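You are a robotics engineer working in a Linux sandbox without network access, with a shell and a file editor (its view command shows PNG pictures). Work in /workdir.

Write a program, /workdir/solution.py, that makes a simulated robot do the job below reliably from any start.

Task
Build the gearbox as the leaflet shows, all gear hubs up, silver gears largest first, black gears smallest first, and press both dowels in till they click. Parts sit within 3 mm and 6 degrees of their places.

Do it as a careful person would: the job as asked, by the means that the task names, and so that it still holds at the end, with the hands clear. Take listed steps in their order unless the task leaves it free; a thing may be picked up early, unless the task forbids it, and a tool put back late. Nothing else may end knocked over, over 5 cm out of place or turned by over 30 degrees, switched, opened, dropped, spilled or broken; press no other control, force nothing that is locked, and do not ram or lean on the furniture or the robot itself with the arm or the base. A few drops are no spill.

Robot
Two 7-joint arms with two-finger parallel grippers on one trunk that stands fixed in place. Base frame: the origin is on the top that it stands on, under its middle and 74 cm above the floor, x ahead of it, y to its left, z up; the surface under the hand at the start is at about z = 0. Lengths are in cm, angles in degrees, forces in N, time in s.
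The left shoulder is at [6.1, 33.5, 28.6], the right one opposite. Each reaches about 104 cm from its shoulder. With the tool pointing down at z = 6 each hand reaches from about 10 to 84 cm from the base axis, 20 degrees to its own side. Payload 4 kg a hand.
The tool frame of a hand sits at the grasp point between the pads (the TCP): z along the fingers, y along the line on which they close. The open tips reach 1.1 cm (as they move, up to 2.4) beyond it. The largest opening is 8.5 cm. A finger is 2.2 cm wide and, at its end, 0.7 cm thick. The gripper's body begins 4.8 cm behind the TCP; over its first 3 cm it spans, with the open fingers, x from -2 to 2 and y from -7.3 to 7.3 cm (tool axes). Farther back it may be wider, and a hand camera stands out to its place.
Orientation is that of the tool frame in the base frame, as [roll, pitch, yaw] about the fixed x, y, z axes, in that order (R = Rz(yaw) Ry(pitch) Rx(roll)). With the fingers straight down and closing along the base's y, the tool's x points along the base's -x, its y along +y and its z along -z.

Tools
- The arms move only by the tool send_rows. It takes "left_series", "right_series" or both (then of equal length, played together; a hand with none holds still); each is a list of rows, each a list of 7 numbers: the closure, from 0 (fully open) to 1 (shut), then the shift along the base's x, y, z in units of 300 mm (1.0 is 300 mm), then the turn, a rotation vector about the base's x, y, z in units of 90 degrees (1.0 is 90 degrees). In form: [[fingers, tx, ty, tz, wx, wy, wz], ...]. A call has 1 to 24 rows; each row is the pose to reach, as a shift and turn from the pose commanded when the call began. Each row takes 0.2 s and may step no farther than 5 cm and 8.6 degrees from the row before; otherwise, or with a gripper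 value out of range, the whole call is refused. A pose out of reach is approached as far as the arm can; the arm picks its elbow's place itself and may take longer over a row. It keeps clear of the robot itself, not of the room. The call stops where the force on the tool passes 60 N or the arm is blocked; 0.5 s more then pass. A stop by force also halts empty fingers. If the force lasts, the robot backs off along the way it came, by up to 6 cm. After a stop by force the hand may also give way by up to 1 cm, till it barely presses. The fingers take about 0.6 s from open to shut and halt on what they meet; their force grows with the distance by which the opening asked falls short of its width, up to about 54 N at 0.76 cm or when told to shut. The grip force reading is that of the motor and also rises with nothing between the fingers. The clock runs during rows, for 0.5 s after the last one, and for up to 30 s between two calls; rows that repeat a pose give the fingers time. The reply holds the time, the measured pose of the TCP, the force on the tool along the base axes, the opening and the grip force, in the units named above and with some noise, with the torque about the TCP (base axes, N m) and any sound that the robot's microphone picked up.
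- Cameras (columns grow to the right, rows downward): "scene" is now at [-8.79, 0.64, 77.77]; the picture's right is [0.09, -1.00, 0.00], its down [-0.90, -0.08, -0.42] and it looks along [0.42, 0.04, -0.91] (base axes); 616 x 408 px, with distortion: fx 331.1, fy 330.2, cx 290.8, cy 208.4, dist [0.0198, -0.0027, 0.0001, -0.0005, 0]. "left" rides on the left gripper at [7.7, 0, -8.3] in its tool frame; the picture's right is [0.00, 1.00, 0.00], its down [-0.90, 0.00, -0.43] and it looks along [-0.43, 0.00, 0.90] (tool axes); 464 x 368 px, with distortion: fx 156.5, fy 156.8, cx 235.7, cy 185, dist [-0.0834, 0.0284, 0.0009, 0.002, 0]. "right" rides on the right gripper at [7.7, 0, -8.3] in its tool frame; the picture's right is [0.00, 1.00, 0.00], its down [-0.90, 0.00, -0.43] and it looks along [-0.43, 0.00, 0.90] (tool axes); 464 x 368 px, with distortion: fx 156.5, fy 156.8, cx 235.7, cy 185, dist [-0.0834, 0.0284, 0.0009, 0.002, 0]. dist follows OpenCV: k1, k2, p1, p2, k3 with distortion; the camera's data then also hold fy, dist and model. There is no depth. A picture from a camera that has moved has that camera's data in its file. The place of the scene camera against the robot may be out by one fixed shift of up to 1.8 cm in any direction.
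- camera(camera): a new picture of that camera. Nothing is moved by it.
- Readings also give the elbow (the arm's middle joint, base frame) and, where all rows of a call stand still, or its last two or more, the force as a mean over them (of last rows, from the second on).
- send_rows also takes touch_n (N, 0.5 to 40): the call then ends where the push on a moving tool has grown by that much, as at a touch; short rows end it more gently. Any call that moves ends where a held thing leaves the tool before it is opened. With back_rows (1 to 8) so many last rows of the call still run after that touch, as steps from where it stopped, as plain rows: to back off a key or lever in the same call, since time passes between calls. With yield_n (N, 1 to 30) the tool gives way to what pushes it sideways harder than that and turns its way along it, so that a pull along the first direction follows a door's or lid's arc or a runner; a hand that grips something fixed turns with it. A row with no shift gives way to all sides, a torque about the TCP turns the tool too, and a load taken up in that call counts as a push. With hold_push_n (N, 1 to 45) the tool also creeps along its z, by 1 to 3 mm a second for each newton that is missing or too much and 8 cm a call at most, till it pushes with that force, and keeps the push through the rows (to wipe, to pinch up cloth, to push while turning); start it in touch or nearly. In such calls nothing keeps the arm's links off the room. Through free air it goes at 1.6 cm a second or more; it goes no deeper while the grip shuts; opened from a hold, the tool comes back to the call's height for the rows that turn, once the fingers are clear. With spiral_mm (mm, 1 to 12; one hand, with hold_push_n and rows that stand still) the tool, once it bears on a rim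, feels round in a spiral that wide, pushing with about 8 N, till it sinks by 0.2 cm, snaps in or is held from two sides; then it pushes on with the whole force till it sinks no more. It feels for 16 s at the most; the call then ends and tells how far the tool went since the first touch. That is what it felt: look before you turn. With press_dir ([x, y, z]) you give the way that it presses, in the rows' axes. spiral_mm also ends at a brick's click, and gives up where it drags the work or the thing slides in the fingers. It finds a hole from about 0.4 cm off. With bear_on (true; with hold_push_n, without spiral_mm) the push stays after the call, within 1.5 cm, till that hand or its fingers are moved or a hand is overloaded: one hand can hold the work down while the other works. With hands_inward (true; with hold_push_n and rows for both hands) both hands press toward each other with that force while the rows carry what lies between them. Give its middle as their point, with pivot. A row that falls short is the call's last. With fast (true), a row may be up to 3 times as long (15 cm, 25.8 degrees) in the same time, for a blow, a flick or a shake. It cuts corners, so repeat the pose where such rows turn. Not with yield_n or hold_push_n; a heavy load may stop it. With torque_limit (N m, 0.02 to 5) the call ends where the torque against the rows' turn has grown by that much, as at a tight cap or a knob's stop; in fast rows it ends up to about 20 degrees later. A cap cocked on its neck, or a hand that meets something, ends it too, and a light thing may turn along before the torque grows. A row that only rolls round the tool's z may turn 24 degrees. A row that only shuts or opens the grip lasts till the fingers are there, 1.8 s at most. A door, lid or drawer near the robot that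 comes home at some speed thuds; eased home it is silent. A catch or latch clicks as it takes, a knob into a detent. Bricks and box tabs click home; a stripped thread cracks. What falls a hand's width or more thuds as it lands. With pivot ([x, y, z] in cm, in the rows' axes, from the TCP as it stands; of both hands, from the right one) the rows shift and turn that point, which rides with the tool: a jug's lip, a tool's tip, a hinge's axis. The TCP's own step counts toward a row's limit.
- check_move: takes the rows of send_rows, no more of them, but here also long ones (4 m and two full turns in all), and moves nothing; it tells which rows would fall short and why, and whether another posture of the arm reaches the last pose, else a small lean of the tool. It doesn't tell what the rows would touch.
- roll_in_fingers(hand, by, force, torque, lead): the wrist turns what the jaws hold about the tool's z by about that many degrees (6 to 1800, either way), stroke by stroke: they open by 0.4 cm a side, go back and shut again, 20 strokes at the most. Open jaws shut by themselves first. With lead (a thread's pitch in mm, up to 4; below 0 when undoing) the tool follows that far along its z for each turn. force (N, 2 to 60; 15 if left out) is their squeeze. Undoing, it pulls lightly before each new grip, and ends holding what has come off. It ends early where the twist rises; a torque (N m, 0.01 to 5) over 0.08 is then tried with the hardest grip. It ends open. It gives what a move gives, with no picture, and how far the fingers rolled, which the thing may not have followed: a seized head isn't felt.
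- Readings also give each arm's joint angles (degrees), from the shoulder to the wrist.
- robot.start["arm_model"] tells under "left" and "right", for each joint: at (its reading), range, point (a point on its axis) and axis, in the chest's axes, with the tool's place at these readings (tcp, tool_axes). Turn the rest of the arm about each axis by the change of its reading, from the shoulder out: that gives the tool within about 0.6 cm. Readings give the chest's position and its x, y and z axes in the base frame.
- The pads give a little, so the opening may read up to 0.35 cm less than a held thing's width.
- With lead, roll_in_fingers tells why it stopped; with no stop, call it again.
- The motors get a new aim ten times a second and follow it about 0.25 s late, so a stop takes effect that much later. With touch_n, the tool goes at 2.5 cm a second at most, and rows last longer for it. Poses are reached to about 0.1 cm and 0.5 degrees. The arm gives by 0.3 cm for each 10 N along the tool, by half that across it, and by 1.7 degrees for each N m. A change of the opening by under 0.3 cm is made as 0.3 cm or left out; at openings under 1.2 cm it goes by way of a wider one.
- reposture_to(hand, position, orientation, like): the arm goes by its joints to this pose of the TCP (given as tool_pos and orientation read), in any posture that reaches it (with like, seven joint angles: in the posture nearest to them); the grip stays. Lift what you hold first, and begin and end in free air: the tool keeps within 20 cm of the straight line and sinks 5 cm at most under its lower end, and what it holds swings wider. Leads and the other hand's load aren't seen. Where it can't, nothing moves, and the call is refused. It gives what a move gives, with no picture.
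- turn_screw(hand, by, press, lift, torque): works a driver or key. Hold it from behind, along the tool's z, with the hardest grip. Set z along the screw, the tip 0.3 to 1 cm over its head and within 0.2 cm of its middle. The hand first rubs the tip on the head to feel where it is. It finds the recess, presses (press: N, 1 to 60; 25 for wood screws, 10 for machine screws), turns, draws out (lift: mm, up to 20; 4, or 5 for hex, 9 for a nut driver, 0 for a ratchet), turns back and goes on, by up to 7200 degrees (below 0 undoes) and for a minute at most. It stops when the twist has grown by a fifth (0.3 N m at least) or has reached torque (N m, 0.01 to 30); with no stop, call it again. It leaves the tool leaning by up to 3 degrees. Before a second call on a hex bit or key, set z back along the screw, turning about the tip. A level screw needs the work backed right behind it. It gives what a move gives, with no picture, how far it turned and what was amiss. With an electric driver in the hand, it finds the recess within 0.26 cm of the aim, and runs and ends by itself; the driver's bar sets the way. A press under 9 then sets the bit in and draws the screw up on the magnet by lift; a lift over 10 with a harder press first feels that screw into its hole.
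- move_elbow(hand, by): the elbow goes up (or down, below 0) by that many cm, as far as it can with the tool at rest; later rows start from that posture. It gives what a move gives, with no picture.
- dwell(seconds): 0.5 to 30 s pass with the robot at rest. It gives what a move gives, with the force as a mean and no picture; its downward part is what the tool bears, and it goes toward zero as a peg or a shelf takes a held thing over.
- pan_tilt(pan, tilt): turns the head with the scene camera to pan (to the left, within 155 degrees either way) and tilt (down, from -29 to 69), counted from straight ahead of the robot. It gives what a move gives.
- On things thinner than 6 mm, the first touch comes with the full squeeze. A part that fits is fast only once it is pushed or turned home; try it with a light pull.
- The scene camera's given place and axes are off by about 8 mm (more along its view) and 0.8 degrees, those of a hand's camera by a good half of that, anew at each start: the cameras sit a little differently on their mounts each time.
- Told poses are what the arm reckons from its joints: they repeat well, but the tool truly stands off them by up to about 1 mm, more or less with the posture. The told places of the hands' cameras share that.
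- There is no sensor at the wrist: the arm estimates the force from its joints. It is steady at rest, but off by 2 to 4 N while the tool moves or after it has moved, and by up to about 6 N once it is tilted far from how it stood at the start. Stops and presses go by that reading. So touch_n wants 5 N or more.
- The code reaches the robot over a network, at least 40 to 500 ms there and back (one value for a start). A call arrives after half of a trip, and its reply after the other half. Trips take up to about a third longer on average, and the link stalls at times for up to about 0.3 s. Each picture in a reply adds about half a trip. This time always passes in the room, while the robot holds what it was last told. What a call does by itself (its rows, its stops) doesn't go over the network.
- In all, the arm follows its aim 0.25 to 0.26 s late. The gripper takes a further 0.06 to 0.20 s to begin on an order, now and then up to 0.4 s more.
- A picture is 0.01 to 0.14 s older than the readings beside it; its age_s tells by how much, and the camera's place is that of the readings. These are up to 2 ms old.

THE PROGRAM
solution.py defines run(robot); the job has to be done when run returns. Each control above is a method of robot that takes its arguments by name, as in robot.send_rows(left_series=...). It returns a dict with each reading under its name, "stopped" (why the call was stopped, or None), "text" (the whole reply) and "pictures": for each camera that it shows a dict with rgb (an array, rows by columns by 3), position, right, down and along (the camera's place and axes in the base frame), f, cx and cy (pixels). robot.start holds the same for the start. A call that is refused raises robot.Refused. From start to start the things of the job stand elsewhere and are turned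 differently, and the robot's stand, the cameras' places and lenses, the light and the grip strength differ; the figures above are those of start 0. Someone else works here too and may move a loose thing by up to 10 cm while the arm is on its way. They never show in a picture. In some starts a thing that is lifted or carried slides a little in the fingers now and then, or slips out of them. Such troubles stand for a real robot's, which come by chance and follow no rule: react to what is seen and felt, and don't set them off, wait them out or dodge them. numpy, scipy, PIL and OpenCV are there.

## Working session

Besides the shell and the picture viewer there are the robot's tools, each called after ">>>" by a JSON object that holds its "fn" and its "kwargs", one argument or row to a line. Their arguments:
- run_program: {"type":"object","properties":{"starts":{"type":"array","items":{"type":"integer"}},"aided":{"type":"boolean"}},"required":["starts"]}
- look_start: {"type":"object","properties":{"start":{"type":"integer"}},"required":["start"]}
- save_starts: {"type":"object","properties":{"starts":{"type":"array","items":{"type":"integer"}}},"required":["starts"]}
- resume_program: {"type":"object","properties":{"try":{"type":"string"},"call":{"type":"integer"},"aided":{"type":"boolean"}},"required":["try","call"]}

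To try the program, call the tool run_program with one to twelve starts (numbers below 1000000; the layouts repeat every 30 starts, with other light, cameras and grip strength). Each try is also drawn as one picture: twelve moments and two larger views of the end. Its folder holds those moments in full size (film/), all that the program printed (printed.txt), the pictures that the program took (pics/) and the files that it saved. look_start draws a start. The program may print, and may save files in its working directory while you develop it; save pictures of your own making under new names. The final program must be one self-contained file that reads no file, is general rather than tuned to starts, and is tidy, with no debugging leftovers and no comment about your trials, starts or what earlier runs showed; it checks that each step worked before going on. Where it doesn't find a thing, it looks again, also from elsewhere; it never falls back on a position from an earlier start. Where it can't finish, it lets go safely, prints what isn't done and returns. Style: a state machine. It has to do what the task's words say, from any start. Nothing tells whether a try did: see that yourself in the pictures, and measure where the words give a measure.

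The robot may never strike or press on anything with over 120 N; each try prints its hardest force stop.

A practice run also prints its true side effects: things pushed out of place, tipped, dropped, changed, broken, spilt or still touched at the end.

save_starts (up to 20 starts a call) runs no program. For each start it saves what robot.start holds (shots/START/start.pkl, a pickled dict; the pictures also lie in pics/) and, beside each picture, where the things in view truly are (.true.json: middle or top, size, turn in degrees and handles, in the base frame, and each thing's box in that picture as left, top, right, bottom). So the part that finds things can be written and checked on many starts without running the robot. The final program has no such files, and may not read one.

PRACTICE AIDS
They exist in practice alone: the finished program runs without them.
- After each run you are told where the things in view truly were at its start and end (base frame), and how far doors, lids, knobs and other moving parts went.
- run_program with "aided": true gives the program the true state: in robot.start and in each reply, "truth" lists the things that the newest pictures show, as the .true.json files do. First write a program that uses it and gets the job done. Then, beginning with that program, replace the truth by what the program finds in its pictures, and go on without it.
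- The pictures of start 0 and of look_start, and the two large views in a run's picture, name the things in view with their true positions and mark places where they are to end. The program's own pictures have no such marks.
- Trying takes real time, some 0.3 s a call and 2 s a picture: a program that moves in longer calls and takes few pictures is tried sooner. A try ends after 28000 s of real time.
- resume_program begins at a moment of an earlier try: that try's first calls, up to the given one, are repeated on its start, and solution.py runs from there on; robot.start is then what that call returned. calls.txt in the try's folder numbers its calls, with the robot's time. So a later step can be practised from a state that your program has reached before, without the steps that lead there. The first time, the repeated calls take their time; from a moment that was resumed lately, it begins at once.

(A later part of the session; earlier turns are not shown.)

```bash
cd /workdir; cat src/e_room.py
```

```text
# ---------------------------------------------------------------- the table

CELL, CORNER = 0.2, np.array([-12.0, -80.0])
GRID = lattice(CORNER[0] + CELL * np.arange(480), CORNER[1] + CELL * np.arange(800), [0]).reshape(480, 800, 3)
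TALL = 27.0
# Brightness, red over green and green over blue (as logarithms, balanced on the mat), and how much these vary.
TINTS = {"silver": ((-0.7, 0.0, 0.07), (0.45, 0.06, 0.08)), "black": ((-1.65, -0.03, 0.05), (0.55, 0.07, 0.12)),
         "brass": ((-1.1, 0.25, 0.75), (0.4, 0.12, 0.2)), "orange": ((-0.95, 0.45, 0.24), (0.35, 0.16, 0.15))}
# The side of an upright shaft mirrors the table, which shifts its tint by so much.
MIRRORING = {"silver": (-0.7, 0.05, 0.19), "black": (-0.45, -0.05, 0.05), "brass": (-0.75, -0.05, 0.28)}


def cells(points):
    index = np.round((points[..., :2] - CORNER) / CELL).astype(int)
    return np.clip(index[..., 0], 0, GRID.shape[0] - 1), np.clip(index[..., 1], 0, GRID.shape[1] - 1)


def footprint(frame, outline):
    corners = frame.to_base([(x, y, 0) for x, y, *_ in outline])
    drawn = np.round((corners[:, :2] - CORNER)[:, ::-1] / CELL * 16).astype(np.int32)
    return cv2.fillPoly(np.zeros(GRID.shape[:2], np.uint8), [drawn], 1, shift=4)


def disc(radius):
    reach = np.arange(-round(radius / CELL), round(radius / CELL) + 1) * CELL
    return (np.hypot(*np.meshgrid(reach, reach)) < radius + CELL / 2).astype(np.uint8)


def rectangle(length, width):
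    return [(x * length / 2, y * width / 2) for x, y in ((-1, -1), (1, -1), (1, 1), (-1, 1))]


def section(views, z, images=None):
    """For each cell at this height, the least that any picture shows there: of unlikeness to the mat, or of the images."""
    least = np.full(GRID.shape[:2], 9, np.float32)
    for view, image in zip(views, images or [view.oddness for view in views]):
        near = np.linalg.norm(GRID + UP * z - view.position, axis=-1) < 48
        points = GRID[near] + UP * z
        values = view.sample(image, view.project(points))
        least[near] = np.minimum(least[near], np.where(view.beside_hand(points), values, 9))
    return least


def changes(views, earlier):
    """The cells at the height of the case over which something has come since the earlier pictures."""
    pairs = [(view, old) for view in views for old in earlier
             if np.linalg.norm(view.position - old.position) < 0.3 and np.abs(view.axes - old.axes).max() < 0.01]
    images = []
    for view, old in pairs:
        new, before = (np.log(each.colour + 0.05) for each in (view, old))
        beyond = np.maximum(new - cv2.dilate(before, np.ones((3, 3))), cv2.erode(before, np.ones((3, 3))) - new)
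        images.append(cv2.dilate(cv2.blur(beyond.max(2), (3, 3)), np.ones((5, 5))))
    return np.any([section([view for view, _ in pairs], z, images) > 0.08 for z in (3.5, 4.5, 5.5, 6.5)], 0)


def find_rack(views):
    """The wooden rack's frame, or None."""
    solid = cv2.resize((section(views, RACK_SIZE[2]) > 0.4).astype(np.float32), None, fx=0.5, fy=0.5,
                       interpolation=cv2.INTER_AREA)
    around = lattice(*[np.arange(-32, 33) * 2 * CELL] * 2, [0]).reshape(65, 65, 3)
    best = (0.6, None)
    for yaw in range(0, 180, 2):
        outside = (np.abs(around @ rot_z(yaw))[..., :2] - np.array(RACK_SIZE[:2]) / 2).max(-1)
        inner, outer = (-1.2 < outside) & (outside < 0), (0 < outside) & (outside < 1.2)
        match = cv2.matchTemplate(solid, (inner / inner.sum() - outer / outer.sum()).astype(np.float32), cv2.TM_CCORR)
        _, score, _, (column, row) = cv2.minMaxLoc(match)
        if score > best[0]:
            best = score, Frame(GRID[2 * (row + 32), 2 * (column + 32)] + (CELL / 2, CELL / 2, 0), yaw)
    return best[1]


def face_points(part, eye):
    """Points on the part at which the eye sees its own colour."""
    kind = part.kind
    if kind.form == "shaft" or kind.form == "dowel" and abs(part.axis[2]) < 0.8:
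        return np.array([part.at(height) for height in np.linspace(0.2, 0.95, 12) * kind.length])
    radii = (0.48,) if kind.is_rod else (0.95, max(kind.radius - 0.5, 1.1))
    face = np.concatenate([circle(radius, kind.discs[0][1] * ((eye - part.middle) @ part.axis > 0)) for radius in radii])
    return part.foot + face @ np.array([*part.across(UP), part.axis])


def tone(part, view, shifts=np.zeros(3)):
    """The logarithm of the colour that a picture shows at the part's place, or at each of some shifted places."""
    points = face_points(part, view.position - shifts.reshape(-1, 3).mean(0)) + shifts[..., None, :]
    return np.log(np.median(view.sample(view.colour, view.project(points)), -2) + 0.02)


def off_tone(part, tones):
    """How far tones are from that of the part's kind; 0 where they may well be that."""
    due, spread = TINTS[part.kind.colour]
    off = tones @ np.array([(1 / 3, 1, 0), (1 / 3, -1, 1), (1 / 3, 0, -1)]) - due
    if part.kind.form == "shaft":
        off -= np.array(MIRRORING[part.kind.colour]) * part.axis[2] ** 2
    return np.linalg.norm(np.maximum(np.abs(off) - spread, 0) / (0.6, 0.15, 0.15), axis=-1)


def off_colour(part, views):
    return float(off_tone(part, np.median([tone(part, view) for view in views], 0)))


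def mat_showing(part, views):
    """The share of the part's place at which some picture shows the bare mat."""
    points = face_points(part, part.middle + 50 * UP)
    return float(np.any([(view.sample(view.oddness, view.project(points)) < 0.27) & ~view.behind_hand(points)
                         for view in views], 0).mean())


def freedoms_of(part, by, propped=False):
    """The ways in which a part at rest may be off its guessed place; one that is propped up may also be aslant."""
    on_end, angle = abs(part.axis[2]) > 0.97, 40 / part.kind.length + 2
    if propped:
        return on_table(by / 2) + [slide(UP, 0.4)] + [swivel(axis, min(angle, 15)) for axis in part.across(UP)]
    return on_table(by) + ([] if on_end else [swivel(UP, angle)])


def nearest_views(views, part, floor, count):
    """The nearest of the pictures that show all of a part, and of those first the ones with nothing in front of it."""
    points = np.array([part.at(share * part.kind.length) for share in (0.1, 0.5, 0.9)])
    showing = [view for view in views if view.beside_hand(points).all()]
    return sorted(showing, key=lambda view: np.linalg.norm(view.position - part.middle)
                  + 15 * floor.hides(points, view.position).sum())[:count]


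def attitudes(kind, aslant):
    """The axes that a part can have when it rests level, or when it leans on something."""
    step = min(math.degrees(0.4 / max(kind.length / 2, kind.radius)), 15) * (1 + aslant)
    tilts = np.arange(step, 180 - step / 2, step) if aslant else [0, 180] + [90 - kind.lying_slope] * kind.is_rod
    axes = [(rot_z(yaw) @ rot_y(tilt))[:, 2] for tilt in tilts
            for yaw in np.linspace(0, 360, 1 + round(360 / step * math.sin(math.radians(tilt))), endpoint=False)]
    return [axis for axis in axes if not kind.is_even or axis @ (0, 1e-3, 1) >= 0]


def oddity(part):
    """A cost for an attitude in which a part is seldom found."""
    return 0.15 * (part.kind.form == "dowel" or part.kind.length > 8) * part.axis[2] ** 2


class Room:
    """What stands where on the table, as a survey has shown it and as the work has changed it since."""

    def __init__(self, views, case, fitted):
        self.views, self.case, self.fitted = views, case, fitted
        self.rack = find_rack(views)
        low, middle, self.high = ((section(views, z) > 0.27).astype(np.uint8) for z in (1.0, 1.9, 8.0))
        self.solid = low | middle
        self.built = self.fixed = self.known_heights()
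        self.loose = []

    def known_heights(self):
        """The heights of the case, the rack and the robot's own stand."""
        case, rim = self.case, footprint(self.case, RIM)
        layers = [(footprint(case, PLATE), PLATE_Z), (rim, SEAT_Z), (cv2.morphologyEx(rim, cv2.MORPH_GRADIENT, disc(0.25)), RIM_Z),
                  (rim & (np.abs(case.to_local(GRID)[..., 1] - 7.2) < 0.3), RIM_Z)]
        layers += [(footprint(case, circle(0.68) + (*middle, 0)), z) for places, z in ((BOLTS, 1.4), (LUGS, RIM_Z))
                   for middle in places]
        layers += [(footprint(case, circle(1.04) + (*PLACES[name], 0)), BOSS_Z) for name in ("near boss", "far boss")]
        layers += [(footprint(Frame(np.array([6.0, y, 0]), 0), circle(4.8)), TALL) for y in (-33, 33)]
        layers.append((footprint(Frame(np.array([-3.0, 0, 0]), 0), rectangle(14, 7)), TALL))
        if self.rack:
            layers.append((footprint(self.rack, rectangle(*RACK_SIZE[:2])), RACK_SIZE[2]))
        heights = np.max([mask * z for mask, z in layers], 0).astype(np.float32)
        for hole in self.holes():
            heights[footprint(Frame(hole, 0), circle(0.9)) > 0] = hole[2]
        return heights

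    def holes(self):
        """The bottoms of the rack's holes."""
        return [self.rack.to_base((x, 0, 0.7)) for x in (-8, -3, 3, 8) if self.rack]

    def unexplained(self, margin=0.4):
        """The cells that are neither mat, case, rack nor a known part: of bulky things, of tall ones near them, and all."""
        known = self.heights(floor=self.built).bare
        rest = self.solid & ~cv2.dilate(((known > 0) & (known < TALL)).astype(np.uint8), disc(margin))
        bulky = cv2.morphologyEx(rest, cv2.MORPH_OPEN, np.ones((25, 25), np.uint8))
        tall = cv2.morphologyEx(rest & self.high, cv2.MORPH_OPEN, disc(1.2)) & cv2.dilate(bulky, disc(7))
        return cv2.dilate(bulky, disc(0.4)), cv2.dilate(tall, disc(1.0)), cv2.morphologyEx(rest, cv2.MORPH_OPEN, np.ones((2, 2), np.uint8))

    def map_bulk(self):
        """Adds the bulky things to the fixed heights; beyond the case, the leaflet leans back and the rest is tall."""
        behind_arms = (GRID[..., 0] < 14) & (np.abs(GRID[..., 1]) > 15)
        bulky, local = np.any(self.unexplained()[:2], 0) & ~behind_arms, self.case.to_local(GRID)
        beyond = bulky & (local[..., 0] > 10) & (np.abs(local[..., 1]) < 58)
        leaflet = beyond & beyond[GRID[:, 0, 0] < self.case.origin[0] + 30].any(0) & (np.abs(local[..., 1] - 4) < 32)
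        heights = np.where(beyond, TALL, 4.0 * bulky)
        heights[leaflet] = np.minimum(1.8 * CELL * np.cumsum(leaflet, 0), TALL)[leaflet]
        self.fixed = np.maximum(heights, self.built).astype(np.float32)

    def ring_guesses(self, kinds):
        """For each round thing on the mat, the ways in which a kind could be lying there and how ill its size fits."""
        bulky, _, rest = self.unexplained()
        rest = cv2.morphologyEx(rest & ~bulky, cv2.MORPH_CLOSE, disc(0.2))
        for outline in cv2.findContours(rest, cv2.RETR_EXTERNAL, cv2.CHAIN_APPROX_SIMPLE)[0]:
            cv2.fillPoly(rest, [outline], 1)
        while True:
            _, radius, _, (column, row) = cv2.minMaxLoc(cv2.distanceTransform(rest, cv2.DIST_L2, 0) * CELL)
            if radius < 1.15:
                return
            cv2.circle(rest, (column, row), round((radius + 0.35) / CELL), 0, -1)
            yield [(standing(kind, GRID[row, column]), 0.3 * max(abs(radius - 0.1 - kind.radius) - 0.1, 0))
                   for kind in kinds if abs(kind.radius - radius) < 0.8]

    def rod_guesses(self, kinds):
        """The same for the other small things on the mat, and for the rack's holes."""
        bulky, tall, rest = self.unexplained()
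        count, labels = cv2.connectedComponents(cv2.morphologyEx(rest & ~bulky & ~tall, cv2.MORPH_CLOSE, disc(0.2)))
        for points in (GRID[labels == label] for label in range(1, count)):
            if len(points) * CELL ** 2 < 0.4:
                continue
            along = np.linalg.svd(points - points.mean(0), full_matrices=False)[2][0]
            reach = (points - points.mean(0)) @ along
            middle, length = points.mean(0) + along * (reach.min() + reach.max()) / 2, np.ptp(reach)
            turns = {"shaft": (0, 180), "dowel": (0, 30, 60, 90, 120, 150)}
            yield ([(lying(kind, middle, heading(along) + by), 0.02 * abs(kind.length - length))
                    for kind in kinds if abs(kind.length - length) < 2.2 for by in turns[kind.form]]
                   + [(standing(kind, middle), 0.06 * (kind.form == "dowel") + 0.2 * (kind.length > 8)) for kind in kinds if length < 3.2])
        for hole in self.holes():
            yield [(standing(kind, hole), 0.0) for kind in kinds if kind.form == "shaft"]

    def judge(self, guess, floor, propped=False):
        """The guess fitted to the pictures, and how badly it matches them."""
        views = nearest_views(self.views, guess, floor, 5)
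        if not views:
            return guess, math.inf
        part, score = fit(guess, views[:3], freedoms_of(guess, 0.8, propped), floor.hides)
        if propped:
            part, score = fit(part, views[:4], freedoms_of(part, 0.8, propped), floor.hides)
        views = nearest_views(self.views, part, floor, 5) or views
        score *= min(sum(not floor.hides(part.middle, view.position) for view in views) / 2.3, 1)
        return part, 0.22 * off_colour(part, views[:3]) + 0.4 * mat_showing(part, views) + 0.6 * floor.sunk(part) - score

    def assign(self, kinds, guessing, distrusted):
        """Decides which of the things seen is which part."""
        things, floor = [], self.heights(floor=self.built)
        for guesses in guessing({replace(kind, place="") for kind in kinds}):
            best = {}
            for guess, misfit in guesses:
                part, cost = self.judge(guess, floor)
                cost += any(other.kind.name == part.kind.name and apart(other.middle, part.middle) < 1 for other in distrusted)
                if cost + misfit < best.get(part.kind.name, (None, 0.0))[1]:
                    best[part.kind.name] = part, cost + misfit
            things += [best] * bool(best)
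        likeliest = [min(thing.values(), key=lambda option: option[1]) for thing in things]
        things = [thing for thing, (part, cost) in zip(things, likeliest) if not any(
            less < cost and apart(part.middle, rival.middle) < rival.kind.radius + 0.3 for rival, less in likeliest)]
        costs = np.array([[thing.get(kind.name, (None, 0.0))[1] for thing in things] + [0.0] for kind in kinds])
        self.loose += [replace(things[j][kinds[i].name][0], kind=kinds[i])
                       for i, j in zip(*linear_sum_assignment(costs)) if costs[i, j] < -0.2]

    def find_parts(self, kinds, distrusted=()):
        for rods, guessing in ((False, self.ring_guesses), (True, self.rod_guesses)):
            if group := [kind for kind in kinds if kind.is_rod == rods]:
                self.assign(group, guessing, distrusted)
        self.map_bulk()

    def doubts(self, kind, floor, earlier):
        """For each cell, how unlikely it is to hide a part that does not show as a thing by itself."""
        bulky, tall, rest = self.unexplained(margin=0.2)
        odd = cv2.morphologyEx(rest & ~bulky & ~tall, cv2.MORPH_OPEN, np.ones((2, 2), np.uint8))
        places = [(cv2.dilate(odd, disc(max(kind.length / 3, kind.radius))), 0.0), (self.built == np.float32(PLATE_Z), 0.0),
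                  (tall & ~bulky, 0.1), ((floor.bare > 0) & (floor.bare < 3), 0.15)]
        if earlier:
            changed = cv2.dilate((changes(self.views, earlier) & (self.built > 3)).astype(np.uint8), disc(kind.radius - 0.4))
            places += [(changed & (floor.bare == self.built), 0.0), (changed, 0.1)]
        doubts = np.min([np.where(mask, doubt, math.inf) for mask, doubt in places], 0)
        doubts[(cv2.erode(self.solid, disc(0.2)) == 0) | (np.abs(GRID[..., :2] - (30, 0)) > (36, 64)).any(-1)] = math.inf
        return doubts

    def scan(self, kind, aslant, floor, doubts, highest):
        """The part laid in every way on whatever is at the likely cells, with how ill it matches the pictures there."""
        every = 1 if kind.form == "dowel" and not aslant else 2
        spots = GRID[::every, ::every][doubts[::every, ::every] < math.inf]
        patches = np.floor(spots / 7) @ (100, 1, 0)
        for here in (spots[patches == patch] for patch in np.unique(patches)):
            views = [view for view in self.views if view.beside_hand(here.mean(0) + UP * 2)]
            views = sorted(views, key=lambda view: np.linalg.norm(view.position - here.mean(0)))[:10]
            for axis in attitudes(kind, aslant):
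                shape = Part(kind, -axis * kind.length / 2, axis)
                skin = shape.skin(0.6) * (0.8, 0.8, 1)
                under = cells(here[:, None] + skin)
                middles = here + UP * (floor.bare[under] - skin[:, 2]).max(1, keepdims=True)
                middles = middles[(self.solid[under].mean(1) > 0.6) & (middles[:, 2] + skin[:, 2].min() < highest)
                                  & (np.ptp(floor.bare[under], axis=1) >= 0.3 * aslant)]
                total, count = np.zeros((2, len(middles)))
                for view in views:
                    showing = (count < 3) & view.beside_hand(middles) & ~floor.hides(middles - UP * 0.3, view.position)
                    if showing.any():
                        lines, is_edge = shape.pattern(view.position - middles[showing].mean(0))
                        total[showing] += (pattern_match(view, lines[:, 1::2] + middles[showing, None, None], is_edge, 0.5 + every / 2)
                                           - 0.22 * off_tone(shape, tone(shape, view, middles[showing])))
                        count += showing
                costs = doubts[cells(middles)] + oddity(shape) - total / (count + 0.3)
                yield from ((costs[i], shape.moved(middles[i])) for i in np.argsort(costs)[:8])

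    def suspects(self, kind, earlier=()):
        """Where a part may be that rests on or against something else; with earlier pictures, also in the case."""
        floor = self.heights(floor=self.built)
        doubts = self.doubts(kind, floor, earlier)
        for aslant in (False, True):
            guesses, judged = [], []
            for _, guess in sorted(self.scan(kind, aslant, floor, doubts, 15 if earlier else 3), key=lambda option: option[0]):
                if len(guesses) < 20 and all(np.linalg.norm(guess.middle - other.middle) > 0.6 for other in guesses):
                    guesses.append(guess)
                    part, cost = self.judge(guess, floor, floor.props(guess))
                    judged.append((cost + doubts[cells(guess.middle)] + oddity(guess), part))
            judged.sort(key=lambda option: option[0])
            distinct = [part for i, (cost, part) in enumerate(judged)
                        if cost < -0.15 and all(apart(part.middle, better.middle) > 1.5 for _, better in judged[:i])]
            yield from distinct[:3]

    def examine(self, guess, views):
        """A suspected part fitted to new, close pictures, and how badly it matches them."""
        self.views = self.views + views
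        floor = self.heights(floor=self.built)
        ways = [guess] + [guess.flipped()] * (guess.kind.form == "gear")
        judged = [(*self.judge(floor.settled(way), floor), 0.0) for way in ways]
        judged += [(*self.judge(way, floor, propped=True), 0.04 if floor.props(guess) else 0.15) for way in ways]
        part, cost, _ = min(judged, key=lambda option: option[1] + option[2])
        return right_way_up(part, views), cost

    def add(self, part):
        self.loose.append(part)
        self.map_bulk()

    def part(self, kind):
        return next((part for part in self.loose if part.kind == kind), None)

    def uppermost(self, part):
        """The part itself, or the one that lies on it."""
        return next((other for other in self.loose if other.middle[2] > part.middle[2] + 0.7 and other.skin()[:, 2].min() > 0.5
                     and apart(other.middle, part.middle) < part.kind.radius + 0.3), part)

    def confirm(self, part, view):
        """The part's exact place in a close picture, or None where it is not there."""
        floor = self.heights(without=[part.kind], floor=self.built)
        if floor.hides(part.middle, view.position) or view.behind_hand(part.middle):
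            return part
        near, far = (fit(part, [view], freedoms_of(part, by), floor.hides) for by in (0.35, 1.0))
        seen, score = far if far[1] > near[1] + 0.04 else near
        if score - 0.1 * off_colour(seen, [view]) - 0.1 * mat_showing(seen, [view]) > 0.15:
            return right_way_up(seen, [view], margin=0.05)

    def free_spots(self):
        """Places all over the table with the most room around them."""
        room = self.heights().room(0.1)
        places, spots = lattice(range(18, 50, 2), range(-48, 49, 2), [0]), []
        for place in places[np.argsort(-np.minimum(room[cells(places)], 9) + 0.02 * np.abs(places[:, 1]))]:
            if len(spots) < 18 and (len(spots) < 8 or room[cells(place)] > 4.5) and all(apart(place, spot) > 5 for spot in spots):
                spots.append(place)
        return spots

    def seat(self, kind, case=None):
        """The part in its place in the case."""
        return Part(kind, (case or self.case).to_base((*PLACES[kind.place], kind.seated)), UP)

    def heights(self, without=(), also=np.zeros((0, 3)), floor=None):
        """The heights of all things but the kinds named, and of some more points."""
        heights = (self.fixed if floor is None else floor).copy()
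        np.maximum.at(heights, cells(also), also[:, 2])
        for part in self.loose + [self.seat(kind) for kind in self.fitted]:
            if part.kind not in without:
                skin = part.skin(0.18)
                np.maximum.at(heights, cells(skin), skin[:, 2])
        return Heights(heights)


class Heights:
    """How high things stand at each place, and so whether a hand is clear of them."""
    MARGINS = (0.2, 0.4, 0.8, 1.6)

    def __init__(self, heights):
        self.bare = heights
        self.grown = [cv2.dilate(heights, disc(margin)) for margin in self.MARGINS]

    def gaps(self, points, level):
        """How far each point could go straight down and still keep that level's margin."""
        below = self.grown[level][cells(points)]
        return points[..., 2] - below - (below > 0) * self.MARGINS[level] * 0.4

    def headroom(self, points, level=0):
        return float(self.gaps(points, level).min())

    def room(self, z):
        """For each cell, how far it is from anything that reaches this height."""
        return cv2.distanceTransform((self.bare < z).astype(np.uint8), cv2.DIST_L2, 5) * CELL

    def hides(self, points, eye):
        """Which points something stands in front of."""
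        ray = points[..., None, :] + unit(eye - points)[..., None, :] * np.arange(0.6, 9, 0.4)[:, None]
        return (self.bare[cells(ray)] > ray[..., 2]).any(-1)

    def props(self, part):
        """Whether a part is aslant, or what it rests on is uneven."""
        skin = part.skin(0.4)
        under = self.bare[cells(skin)]
        return 0.15 < abs(part.axis[2]) < 0.99 or np.ptp(np.where(under < skin[:, 2].max(), under, under.min())) > 0.3

    def settled(self, part):
        """The part resting level on whatever is under it."""
        skin = at_rest(part).skin(0.4)
        under = self.bare[cells(skin[skin[:, 2] < 0.1])]
        return at_rest(part).moved(UP * under[under <= max(under.min(), part.middle[2] - 0.1)].max())

    def sunk(self, part):
        """The share of a part that would be inside other things."""
        skin = part.skin(0.4)
        return float((self.bare[cells(skin)] > skin[:, 2] + 0.3).mean())

    def tightness(self, points):
        """0 with ample room, more the closer the points come to anything, and infinite where they touch."""
        crowded = [(self.gaps(points, level) < 0).sum() for level in range(4)]
        return math.inf if crowded[0] else float(np.sqrt(crowded[1:]) @ (0.6, 0.2, 0.05))
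```

```bash
cd /workdir; cat src/b_model.py src/f_plan.py
```

```text
# ---------------------------------------------------------------- the gearbox

# The case's frame has its origin under the layshaft's seat and its y toward the crank.
SEAT_Z, RIM_Z, BOSS_Z, PLATE_Z = 4.2, 5.2, 6.2, 0.85
PLACES = {"kick": (-1.632, -4.46), "lay": (0.0, 0.0), "main": (0.0, 4.2),
          "near boss": (-5.083, 7.943), "far boss": (2.751, -5.288)}
CRANK = (0.402, 12.591)
LUGS = [(-5.931, 0.006), (-2.581, -8.491), (5.956, 1.769), (5.953, 8.123), (3.484, 17.16), (-4.046, 15.849)]
RIM = [(-5.3, 0), (-5.2, -4.5), (-4.7, -6.1), (-3.5, -7.4), (-1.1, -7.95), (0.5, -7.2), (4.7, -2.8), (5.3, -1.3),
       (5.35, 13), (4.9, 14.8), (3.4, 16.6), (0.3, 17.5), (-2.6, 16.4), (-4.1, 14.3), (-4.55, 12.5)]
PLATE = [(-6.95, -10.05), (6.85, -10.05), (6.85, 19.7), (-6.95, 19.7)]
BOLTS = [(x, y) for x in (-5.95, 5.95) for y in (-9.1, 18.8)]
# Round marks on the case: the middle, a radius where it gets darker outward and one where it gets brighter.
MARKS = ([((*PLACES[name], SEAT_Z), 0.877, 1.244) for name in ("kick", "lay", "main")]
         + [((*CRANK, 3.8), 1.64, 2.224)]
         + [((*PLACES[name], BOSS_Z), 1.04, 0.668) for name in ("near boss", "far boss")]
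         + [((*lug, RIM_Z), 0.683, 0.301) for lug in LUGS])
RACK_SIZE = (21.0, 5.2, 2.6)


@dataclass(frozen=True)
class Kind:
    """A part as a stack of discs, each a radius and the height of its top, and where it belongs."""
    name: str
    form: str
    colour: str
    discs: tuple
    bore: float
    place: str
    seated: float

    @property
    def length(self):
        return self.discs[-1][1]

    @property
    def radius(self):
        return max(radius for radius, _ in self.discs)

    @property
    def is_rod(self):
        return self.form in ("shaft", "dowel")

    @property
    def is_even(self):
        """Whether its two ends are alike."""
        return len(self.discs) == 1

    @property
    def lying_slope(self):
        """The rise of its axis when it lies on its side; a shaft rests on its collar and its upper end."""
        radius, top = max(self.discs)
        return math.degrees(math.atan2(self.discs[-1][0] - radius, self.length - top))

    @property
    def entry(self):
        """The height at which its lower end meets what takes it."""
        if self.is_rod:
            return SEAT_Z if self.form == "shaft" else BOSS_Z
        return next(shaft.seated + shaft.length for shaft in STEPS[0] if shaft.place == self.place)

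    def radius_at(self, heights):
        radii, tops = zip(*self.discs)
        return np.append(radii, 0)[np.searchsorted(tops, heights)] * (np.asarray(heights) >= 0)


def shaft(name, colour, collar, shoulder, length, place):
    return Kind(name, "shaft", colour, ((0.58, 1.9), collar, (0.7, shoulder), (0.58, length)), 0, place, 2.33)


def gear(name, colour, diameter, place, seated):
    return Kind(name, "gear", colour, ((diameter / 2, 1.0), (1.125, 1.6)), 0.73, place, seated)


def bearing(place):
    return Kind("sealed bearing", "bearing", "orange", ((1.6, 1.0),), 0.62, place, 10.9)


def dowel(place):
    return Kind("hollow dowel", "dowel", "silver", ((0.6, 2.4),), 0.38, place, 5.2)


# The leaflet's steps 2 to 8; within a step the order is free.
STEPS = [
    [shaft("short kick spindle", "brass", (1.05, 2.15), 5.1, 7.5, "kick"),
     shaft("silver layshaft", "silver", (1.05, 2.15), 8.57, 10.5, "lay"),
     shaft("black mainshaft", "black", (1.3, 3.75), 8.57, 11.9, "main")],
    [gear("kick pinion", "brass", 3.7, "kick", 4.5), gear("largest silver gear", "silver", 5.6, "lay", 4.5)],
    [Kind("kick ratchet", "ring", "black", ((1.4, 1.0),), 0.73, "kick", 6.1),
     gear("small black gear", "black", 3.3, "main", 6.1), gear("large silver gear", "silver", 4.9, "lay", 6.1)],
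    [gear("medium black gear", "black", 4.0, "main", 7.7), gear("medium silver gear", "silver", 4.2, "lay", 7.7)],
    [gear("large black gear", "black", 4.7, "main", 9.3), gear("small silver gear", "silver", 3.5, "lay", 9.3)],
    [bearing("main"), bearing("lay")],
    [dowel("near boss"), dowel("far boss")],
]
KINDS = [kind for step in STEPS for kind in step]


@dataclass(eq=False)
class Part:
    """A part somewhere: the middle of its lower end, and its axis from there to the upper end."""
    kind: Kind
    foot: np.ndarray
    axis: np.ndarray

    def at(self, height):
        return self.foot + self.axis * height

    @property
    def middle(self):
        return self.at(self.kind.length / 2)

    def moved(self, shift, rotation=np.eye(3)):
        """The part shifted, and turned about its middle."""
        axis = rotation @ self.axis
        return Part(self.kind, self.middle + shift - axis * self.kind.length / 2, axis)

    def flipped(self):
        return Part(self.kind, self.at(self.kind.length), -self.axis)

    def in_tool(self, pose):
        return Part(self.kind, (self.foot - pose[0]) @ pose[1], self.axis @ pose[1])

    def in_base(self, pose):
        return Part(self.kind, placed(self.foot, pose), pose[1] @ self.axis)

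    def across(self, toward):
        """Two unit vectors square to the axis, the first as near to the given direction as it can be."""
        toward = toward + np.array([1e-4, 2e-4, 0])
        first = unit(toward - self.axis * (toward @ self.axis))
        return first, np.cross(self.axis, first)

    def skin(self, spacing=0.3):
        """Points all over its outside."""
        frame, bottom, points = np.array([*self.across(UP), self.axis]), 0.0, []
        for radius, top in self.kind.discs:
            count = math.ceil(2 * math.pi * radius / spacing)
            points += [circle(radius, z, count) for z in np.linspace(bottom, top, math.ceil((top - bottom) / spacing) + 1)]
            points += [circle(r, z, count) for r in np.arange(0, radius, spacing) for z in (bottom, top)]
            bottom = top
        return self.foot + np.concatenate(points) @ frame

    def hides(self, points, eye):
        """Which points it hides from the eye."""
        depths = np.r_[0.12:1:0.12, 1:self.kind.length + 2 * self.kind.radius:0.25]
        ray = points[..., None, :] + unit(eye - points)[..., None, :] * depths[:, None] - self.foot
        height = ray @ self.axis
        off = np.linalg.norm(ray - height[..., None] * self.axis, axis=-1)
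        return ((off < self.kind.radius_at(height) - 0.03) & (off >= self.kind.bore)).any(-1)

    def pattern(self, eye):
        """How the eye sees it, as short lines of five points each: its edges, and lines across a lying rod's plain back."""
        near, aside = self.across(eye - self.middle)
        kind, edges, plain, bottom = self.kind, [], [], 0.0
        distance, spread = (eye - self.middle) @ near, np.linspace(-0.4, 0.4, 5)

        def on_skin(radius, angle, height):
            angle, height = (np.broadcast_to(value, 5)[:, None] for value in (angle, height))
            return self.foot + radius * (np.cos(angle) * near + np.sin(angle) * aside) + height * self.axis

        def ring(radius, height):
            count = 12 if radius > 1.2 else 8 if radius > 0.65 else 6
            return [on_skin(radius, (k + spread) * 2 * np.pi / count, height) for k in range(count)]

        for radius, top in kind.discs if kind.is_rod else kind.discs[:1]:
            edges += ring(radius, bottom) + ring(radius, top)
            if distance > 2 * radius and top - bottom > 0.8:
                count, graze = math.ceil((top - bottom) / 1.3), math.acos(radius / distance)
                edges += [on_skin(radius, side * graze, bottom + (k + 0.5 + spread) * (top - bottom) / count)
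                          for k in range(count) for side in (-1, 1)]
            if radius < 1 and abs(self.axis[2]) < 0.7 and distance > 0.7 * np.linalg.norm(eye - self.middle):
                plain += [on_skin(radius, math.atan2(aside[2], near[2]) / 2 + spread, height)
                          for height in np.arange(bottom + 0.5, top - 0.45, 0.35)]
            bottom = top
        upper_end = kind.length * ((eye - self.middle) @ self.axis > 0)
        for radius in (kind.bore,) * (kind.bore > 0) + (0.9, 1.3) * (kind.form == "bearing"):
            edges += ring(radius, upper_end)
        lines, is_edge = np.array(edges + plain), np.arange(len(edges + plain)) < len(edges)
        showing = ~self.hides(lines, eye).any(1)
        return lines[showing], is_edge[showing]


def standing(kind, point, up=1):
    """The part on end at a point of whatever bears it."""
    return Part(kind, np.array(point, float) + UP * kind.length * (up < 0), UP * up)


def lying(kind, middle, direction):
    """The part on its side on the table."""
    radius, top = max(kind.discs)
    axis = (rot_z(direction) @ rot_y(-kind.lying_slope))[:, 0]
    middle = at_height(middle, radius + axis[2] * (kind.length / 2 - top))
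    return Part(kind, middle - axis * kind.length / 2, axis)


def at_rest(part):
    """How a part that is let go so comes to lie on the table."""
    if part.kind.is_rod and abs(part.axis[2]) < 0.7:
        return lying(part.kind, part.middle, heading(part.axis))
    return standing(part.kind, at_height(part.middle, 0), np.sign(part.axis[2]))


# ---------------------------------------------------------------- the gripper's shape

WIDEST = 8.53
PALM = 4.8


def tip_reach(gap):
    """How far the fingertips stand beyond the grasp point."""
    return float(np.interp(gap, [0, 1.25, 2.93, 4.24, 5.52, 6.85, WIDEST], [2.45, 2.47, 2.40, 2.26, 2.03, 1.73, 1.12]))


def hand_prisms(gap):
    """Pads, links and palm in the tool's axes: each an anticlockwise outline in y and z, and its half width in x."""
    inner, tip = gap / 2, tip_reach(gap)
    pad = [(inner, tip), (inner, tip - 3.9), (inner + 1.3, tip - 3.9), (inner + 1.3, tip - 0.7), (inner + 0.7, tip)]
    link = [(inner + 0.1, tip - 3.9), (0.9, -8), (4, -10), (5.8 + gap * 0.18, -7.4), (inner + 2.9, tip - 4.3)]
    palm = [(-2, -PALM), (-4.3, -7), (-4.3, -10), (4.3, -10), (4.3, -7), (2, -PALM)]
    fingers = [(np.array(pad), 1.1), (np.array(link), 1.9)]
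    return fingers + [(outline[::-1] * (-1, 1), width) for outline, width in fingers] + [(np.array(palm), 2.0)]


@lru_cache(None)
def hand_points(gap):
    """Points on the outside of the gripper, its camera and the wrist, in the tool's axes."""
    points = []
    for corners, half_width in hand_prisms(gap):
        for a, b in zip(corners, np.roll(corners, -1, 0)):
            line = np.linspace(a, b, math.ceil(np.linalg.norm(b - a) / 0.7), endpoint=False)
            points += [np.c_[np.full(len(line), x), line] for x in np.linspace(-half_width, half_width, 5)]
    points += [circle(3.8, z, 24) for z in np.arange(-10, -20, -1.5)] + [circle(4.7, z, 16) for z in range(-20, -36, -3)]
    points.append(lattice([6.2, 7, 7.9, 8.8, 9.6], [-1.5, -0.75, 0, 0.75, 1.5], [-8.1, -11.5]))
    points.append(lattice([4.2, 5.2], [-0.5, 0.5], [-10.3]))
    points.append(lattice([4, 6, 8.4], np.linspace(-4.6, 4.6, 9), [-13.2, -17.5]))
    points.append(lattice([-5.2], [-2, 0, 2], [-8.5, -12]))
    return np.concatenate(points)


# ---------------------------------------------------------------- planning

YAWS = range(0, 360, 15)
LEANS = (0, 12, -12, 24, -24, 34, -34)
ROLLS = (0, 10, -10, 20, -20, 30, -30)


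@dataclass
class Grip:
    """A way for an arm to hold a part: the part in the tool's axes, its width, and the opening for coming at it."""
    arm: Arm
    held: Part
    width: float
    opening: float
    shallow: float = 0.0    # how much deeper the fingers should go if nothing is felt in their way

    @property
    def lean(self):
        """The lean of the hand at which the part stands upright."""
        return heading((-self.held.axis[2], -self.held.axis[0]))

    @property
    def endwise(self):
        return abs(self.held.axis[1]) > 0.5

    @property
    def bites(self):
        """Whether the pads reach past enough of a rod's axis."""
        x, _, z = self.held.at(np.arange(0, self.held.kind.length, 0.1)[:, None]).T
        return not self.held.kind.is_rod or ((np.abs(x) < 1.1) & (z < tip_reach(self.width))).sum() > 6

    @property
    def hand(self):
        """Points on the hand with the fingers open and with them shut on the part."""
        return np.concatenate([hand_points(self.opening), hand_points(round(self.width, 1))])

    @property
    def laden(self):
        """Points on the shut hand and on the part in it."""
        return np.concatenate([hand_points(round(self.width, 1)), self.held.skin(0.7)])

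    @property
    def part(self):
        return self.held.in_base(self.arm.pose)

    def pose(self, part, axes):
        """The hand's pose with these axes that brings what it holds to the given part's place."""
        return part.middle - axes @ self.held.middle, axes

    def hover(self, part, axes):
        """The pose from which the hand comes down on the part."""
        pose = self.pose(part, axes)
        return raised(pose, 1.6 + part.skin()[:, 2].max() - placed(self.hand, pose)[:, 2].min())


def pinches(part, cramped=False):
    """Where the fingertips can close on a part: the point, the width there, the yaws, leans and rolls that suit, and a cost."""
    kind, up = part.kind, part.axis * np.sign(part.axis[2] + 1e-6)
    yaws = YAWS if abs(part.axis[2]) > 0.97 else (heading(part.axis), heading(-part.axis))
    leans, rolls = (LEANS + (40, -40, 46, -46), ROLLS) if cramped else (LEANS, (0,))
    if not kind.is_rod:
        yield part.at(0.5) - up * 0.38, 2 * kind.radius, (yaws, leans, [0]), 0.0
        if kind.form == "gear" and part.axis[2] > 0.9:
            yield part.at(1.08), 2 * kind.discs[1][0], (yaws, [0], [0]), 4.0
    elif abs(part.axis[2]) > 0.7:
        top = part.middle + up * kind.length / 2
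        yield top - up * (1.6 if kind.form == "shaft" else 0.9), 2 * kind.discs[-1][0], (yaws, leans, [0]), 0.0
    elif kind.form == "shaft":
        for share in (0.45, 0.6, 0.3)[:1 + 2 * cramped]:
            yield (part.at(max(kind.discs[1][1] + 1.45, share * kind.length)) - UP * 0.7, 2 * kind.discs[2][0],
                   (yaws, leans, rolls), abs(share - 0.45) * 10)
    else:
        yield part.at(0.05) - UP * 0.48, 2 * kind.radius, (yaws, leans if cramped else [0], rolls), 0.0
        yield part.middle - UP * 0.48, 2 * kind.radius, (yaws, leans, rolls), 0.0
        for aside, skew in lattice((0, 0.4, -0.4, 0.75, -0.75), (0, 12, -12, 24, -24)) if cramped else [(0, 0)]:
            across = rot_z(yaws[0] + 90 + skew)[:, 0]
            yield (part.middle - UP * 0.45 + aside * across, float(np.ptp(part.skin(0.2) @ np.cross(UP, across))),
                   ([heading(across)], (0, 6, -6, 12, -12, 20, -20), [0]), 1.0 + 3 * abs(aside) + abs(skew) / 20)


def pinching(arm, part, point, width, axes, play, sidelong=0.0):
    """The grip that has the fingertips at the point, and comes at it with so much play."""
    return Grip(arm, part.in_tool((point - axes @ (sidelong, 0, tip_reach(width)), axes)), width, round(width + play, 1))


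def grips(arm, part, heights, cramped):
    """Every way in which the arm can take the part where it is: the cost, the grip and the hand's axes."""
    on_end, by_feel = abs(part.axis[2]) > 0.7, cramped and part.kind.form == "dowel"
    ways = [part] + [part.flipped()] * part.kind.is_even
    play = 0.6 if cramped else 1.4 if part.kind.is_rod else 1.0
    for way in [max(ways, key=lambda way: way.axis[2])] if on_end else ways:
        for point, width, angles, cost in pinches(way, cramped):
            for yaw, lean, roll in lattice(*angles):
                axes = facing(yaw, lean, roll)
                sidelong = 0.0 if part.kind.is_rod and on_end else float(np.interp(abs(lean), (0, 20, 34, 46), (0, 0.5, 0.5, 0.8)) * np.sign(lean))
                grip = pinching(arm, way, point + (axes[:, 2] + UP) * 0.48 * (roll != 0) * (1, 1, 0), width, axes, play, sidelong)
                pose = grip.pose(way, axes)
                effort = arm.effort(pose, raised(pose, 6)) + arm.trespass(point)
                if effort == math.inf:
                    continue
                hand = placed(grip.hand, pose)
                lift = max(0.0, 0.11 - heights.headroom(hand))
                grip.shallow = max(lift - 0.18, 0.01) * by_feel
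                grip.held = way.in_tool(raised(pose, grip.shallow or lift))
                if (grip.shallow or lift) < 0.4 and grip.bites:
                    yield cost + effort + (abs(lean) + abs(roll)) / 15 + 4 * lift + heights.tightness(hand + UP * lift), grip, axes


def rollings(arm, part, heights):
    """Ways to roll a lying rod into the open under the shut fingertips: the cost, the arm, its pose and its stroke."""
    along, shares = unit(at_height(part.axis, 0)), np.linspace(0, 1, 5)[:, None, None]
    across, spine = np.cross(UP, along), part.at(np.linspace(0, part.kind.length, 7)[:, None])
    top = part.middle + UP * (part.kind.radius_at(part.kind.length / 2) + tip_reach(0))
    room = heights.room(part.middle[2] - 0.2)
    for by, x, y, yaw in lattice((0.5, -0.5, 0.9, -0.9), (0, 0.5, -0.5, 1, -1), (0, 0.45, -0.45), (90, -90)):
        gain = room[cells(spine + by * across)].min() - room[cells(spine)].min()
        if gain > 0.15 and abs(y + by) < 1:
            pose, stroke = (top + x * along + y * across, facing(heading(along) + yaw)), 2 * by * across
            cost = arm.effort(pose, raised(pose, 6)) + arm.trespass(top) + abs(x) - 3 * gain
            yield cost + 0.1 * heights.tightness(placed(hand_points(0), pose) + shares * stroke), arm, pose, stroke


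def seating(grip, seat, heights):
    """The best way to bring the held part to its seat: the cost, the hand's axes, and how far short it has to stop."""
    best, most = (math.inf, None, 0), {"gear": 2.0, "ring": 1.5, "bearing": 0.6}.get(seat.kind.form, 0.2)
    if grip.endwise or abs(grip.lean) > 45:
        return best
    for yaw in YAWS:
        pose = grip.pose(seat, facing(yaw, grip.lean))
        effort = grip.arm.effort(pose, raised(pose, 16 - seat.foot[2]))
        if effort < math.inf:
            hand = placed(grip.hand, pose)
            short = max(0.0, 0.01 - heights.headroom(hand))
            cost = effort + 0.5 * short + heights.tightness(hand + UP * short)
            if short < most and cost < best[0]:
                best = cost, pose[1], short
    return best


def pressing(arm, top, gap, heights):
    """The pose in which the fingertips, this far apart, bear on a point with the most room around the hand."""
    def cost(pose):
        turning = Rotation.from_matrix(pose[1] @ arm.axes.T).magnitude()
        return arm.effort(pose, raised(pose, 6)) + heights.tightness(placed(hand_points(gap), pose)) + 0.5 * turning

    return min(((top + UP * tip_reach(gap), facing(yaw)) for yaw in YAWS), key=cost)


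def settings_down(grip, spots, heights):
    """Poses that bring the held part to rest on one of the spots, first those from which it can best be taken again."""
    def retaking(pose):
        return grip.arm.effort(pose) + grip.arm.trespass(pose[0]) + heights.tightness(placed(hand_points(2.6), pose))

    rests = (0, 90, -90) if grip.held.kind.is_rod else (0, 180)
    lean = 0 if grip.endwise else min((wrap(grip.lean - rest) for rest in rests), key=abs)
    laden, options = grip.laden, []
    bulk = np.r_[grip.hand, grip.held.skin(0.7)]
    for spot in spots:
        for axes in (facing(yaw, lean) for yaw in YAWS):
            pose = spot - axes @ grip.held.middle, axes
            pose = raised(pose, -placed(laden, pose)[:, 2].min())
            axis = axes @ grip.held.axis
            cost = grip.arm.effort(pose, raised(pose, 8)) + 0.02 * apart(spot, grip.arm.position)
            if cost < math.inf:
                ends = [axis] + [-axis] * grip.held.kind.is_even if abs(axis[2]) < 0.7 else [np.array([-1.0, 0, 0])]
                cost += min(retaking((at_height(spot - 1.5 * end, 2.7), facing(heading(end)))) for end in ends)
                options.append((cost + heights.tightness(placed(bulk, raised(pose, 0.2))), pose))
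    return [pose for cost, pose in sorted(options, key=lambda option: option[0]) if cost < math.inf]


def can_hand_over(grip):
    """Whether the other hand can take the part from this grip and have it upright."""
    kind = grip.held.kind
    if kind.is_rod:
        return not grip.endwise and abs(grip.lean - 90) < 22 and grip.held.at(kind.length)[0] < -2.1
    return kind.form == "gear" and abs(grip.lean) > 150


def meetings(grip, taker, heights):
    """Places for a handover, the best first: the cost, the giver's pose, the taker's grip and its axes."""
    giver, kind, found = grip.arm, grip.held.kind, []
    upright = standing(kind, (0, 0, 0))
    point, width, *_ = list(pinches(upright))[-1]
    taking = pinching(taker, upright, point, width, facing(0), play=2.0)
    tipped = 0 if kind.is_rod else 90
    lean = wrap(grip.lean - tipped)
    for x, y, z, aside in lattice(range(14, 43, 7), range(-24, 25, 8), (15, 19, 24), range(-60, 61, 15)):
        yaw = aside - 90 * giver.sign
        giving = np.array([x, y, z]) - facing(yaw, lean) @ grip.held.middle, facing(yaw, lean)
        cost = giver.effort(giving, backed(giving, 5))
        if cost < math.inf:
            part = grip.held.in_base(giving)
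            cost += 0.15 * z + 3 * over_case(giver.case, part.middle, margin=4) + heights.tightness(placed(grip.hand, giving))
            for axes in (facing(yaw + by, tipped) for by in ((-90, 90) if kind.is_rod else (180,))):
                pose = taking.pose(part, axes)
                total = cost + taker.effort(pose, backed(pose, 5)) + heights.tightness(placed(taking.hand, pose))
                found += [(total, giving, taking, axes)] * bool(total < math.inf)
    return sorted(found, key=lambda meeting: meeting[0])


def over_case(case, points, margin=0.5):
    local = case.to_local(points)[..., :2]
    return ((local > np.min(PLATE, 0) - margin) & (local < np.max(PLATE, 0) + margin)).all(-1)


def route(arm, start, goal, points, heights, loaded):
    """The best clear way between two poses, as its cost and its poses; a load is kept low, and beside the case."""
    best, ends = (math.inf, None), (start[0][2], goal[0][2])
    tipping = abs(start[1][2, 2] - goal[1][2, 2]) > 0.4
    for bulge, haste in lattice((0, 6, -6, 12, -12), (0, 0.3, -0.3) if tipping else (0,)):
        level_way = arm.arc(raised(start, -ends[0]), raised(goal, -ends[1]), bulge, haste, fineness=3)
        swept = np.array([placed(points, pose) for pose in level_way])
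        track = np.array([position for position, _ in level_way])
        length = np.linalg.norm(np.diff(track, axis=0), axis=1) @ (1 + 8 * loaded * over_case(arm.case, track[1:]))
        for level, caution in ((3, 0.0), (1, 3.0)):
            z = max(0.8 - heights.headroom(swept, level), min(ends) if loaded else min(max(ends), 20))
            way = [raised(pose, z) for pose in level_way[::3]]
            cost = caution + 0.15 * (max(z - ends[0], 0) + max(z - ends[1], 0)) + 0.03 * length + arm.effort(*way[1:], goal)
            if cost < best[0]:
                best = cost, way[:1] + way + way[-1:] + [goal]
    return best
```

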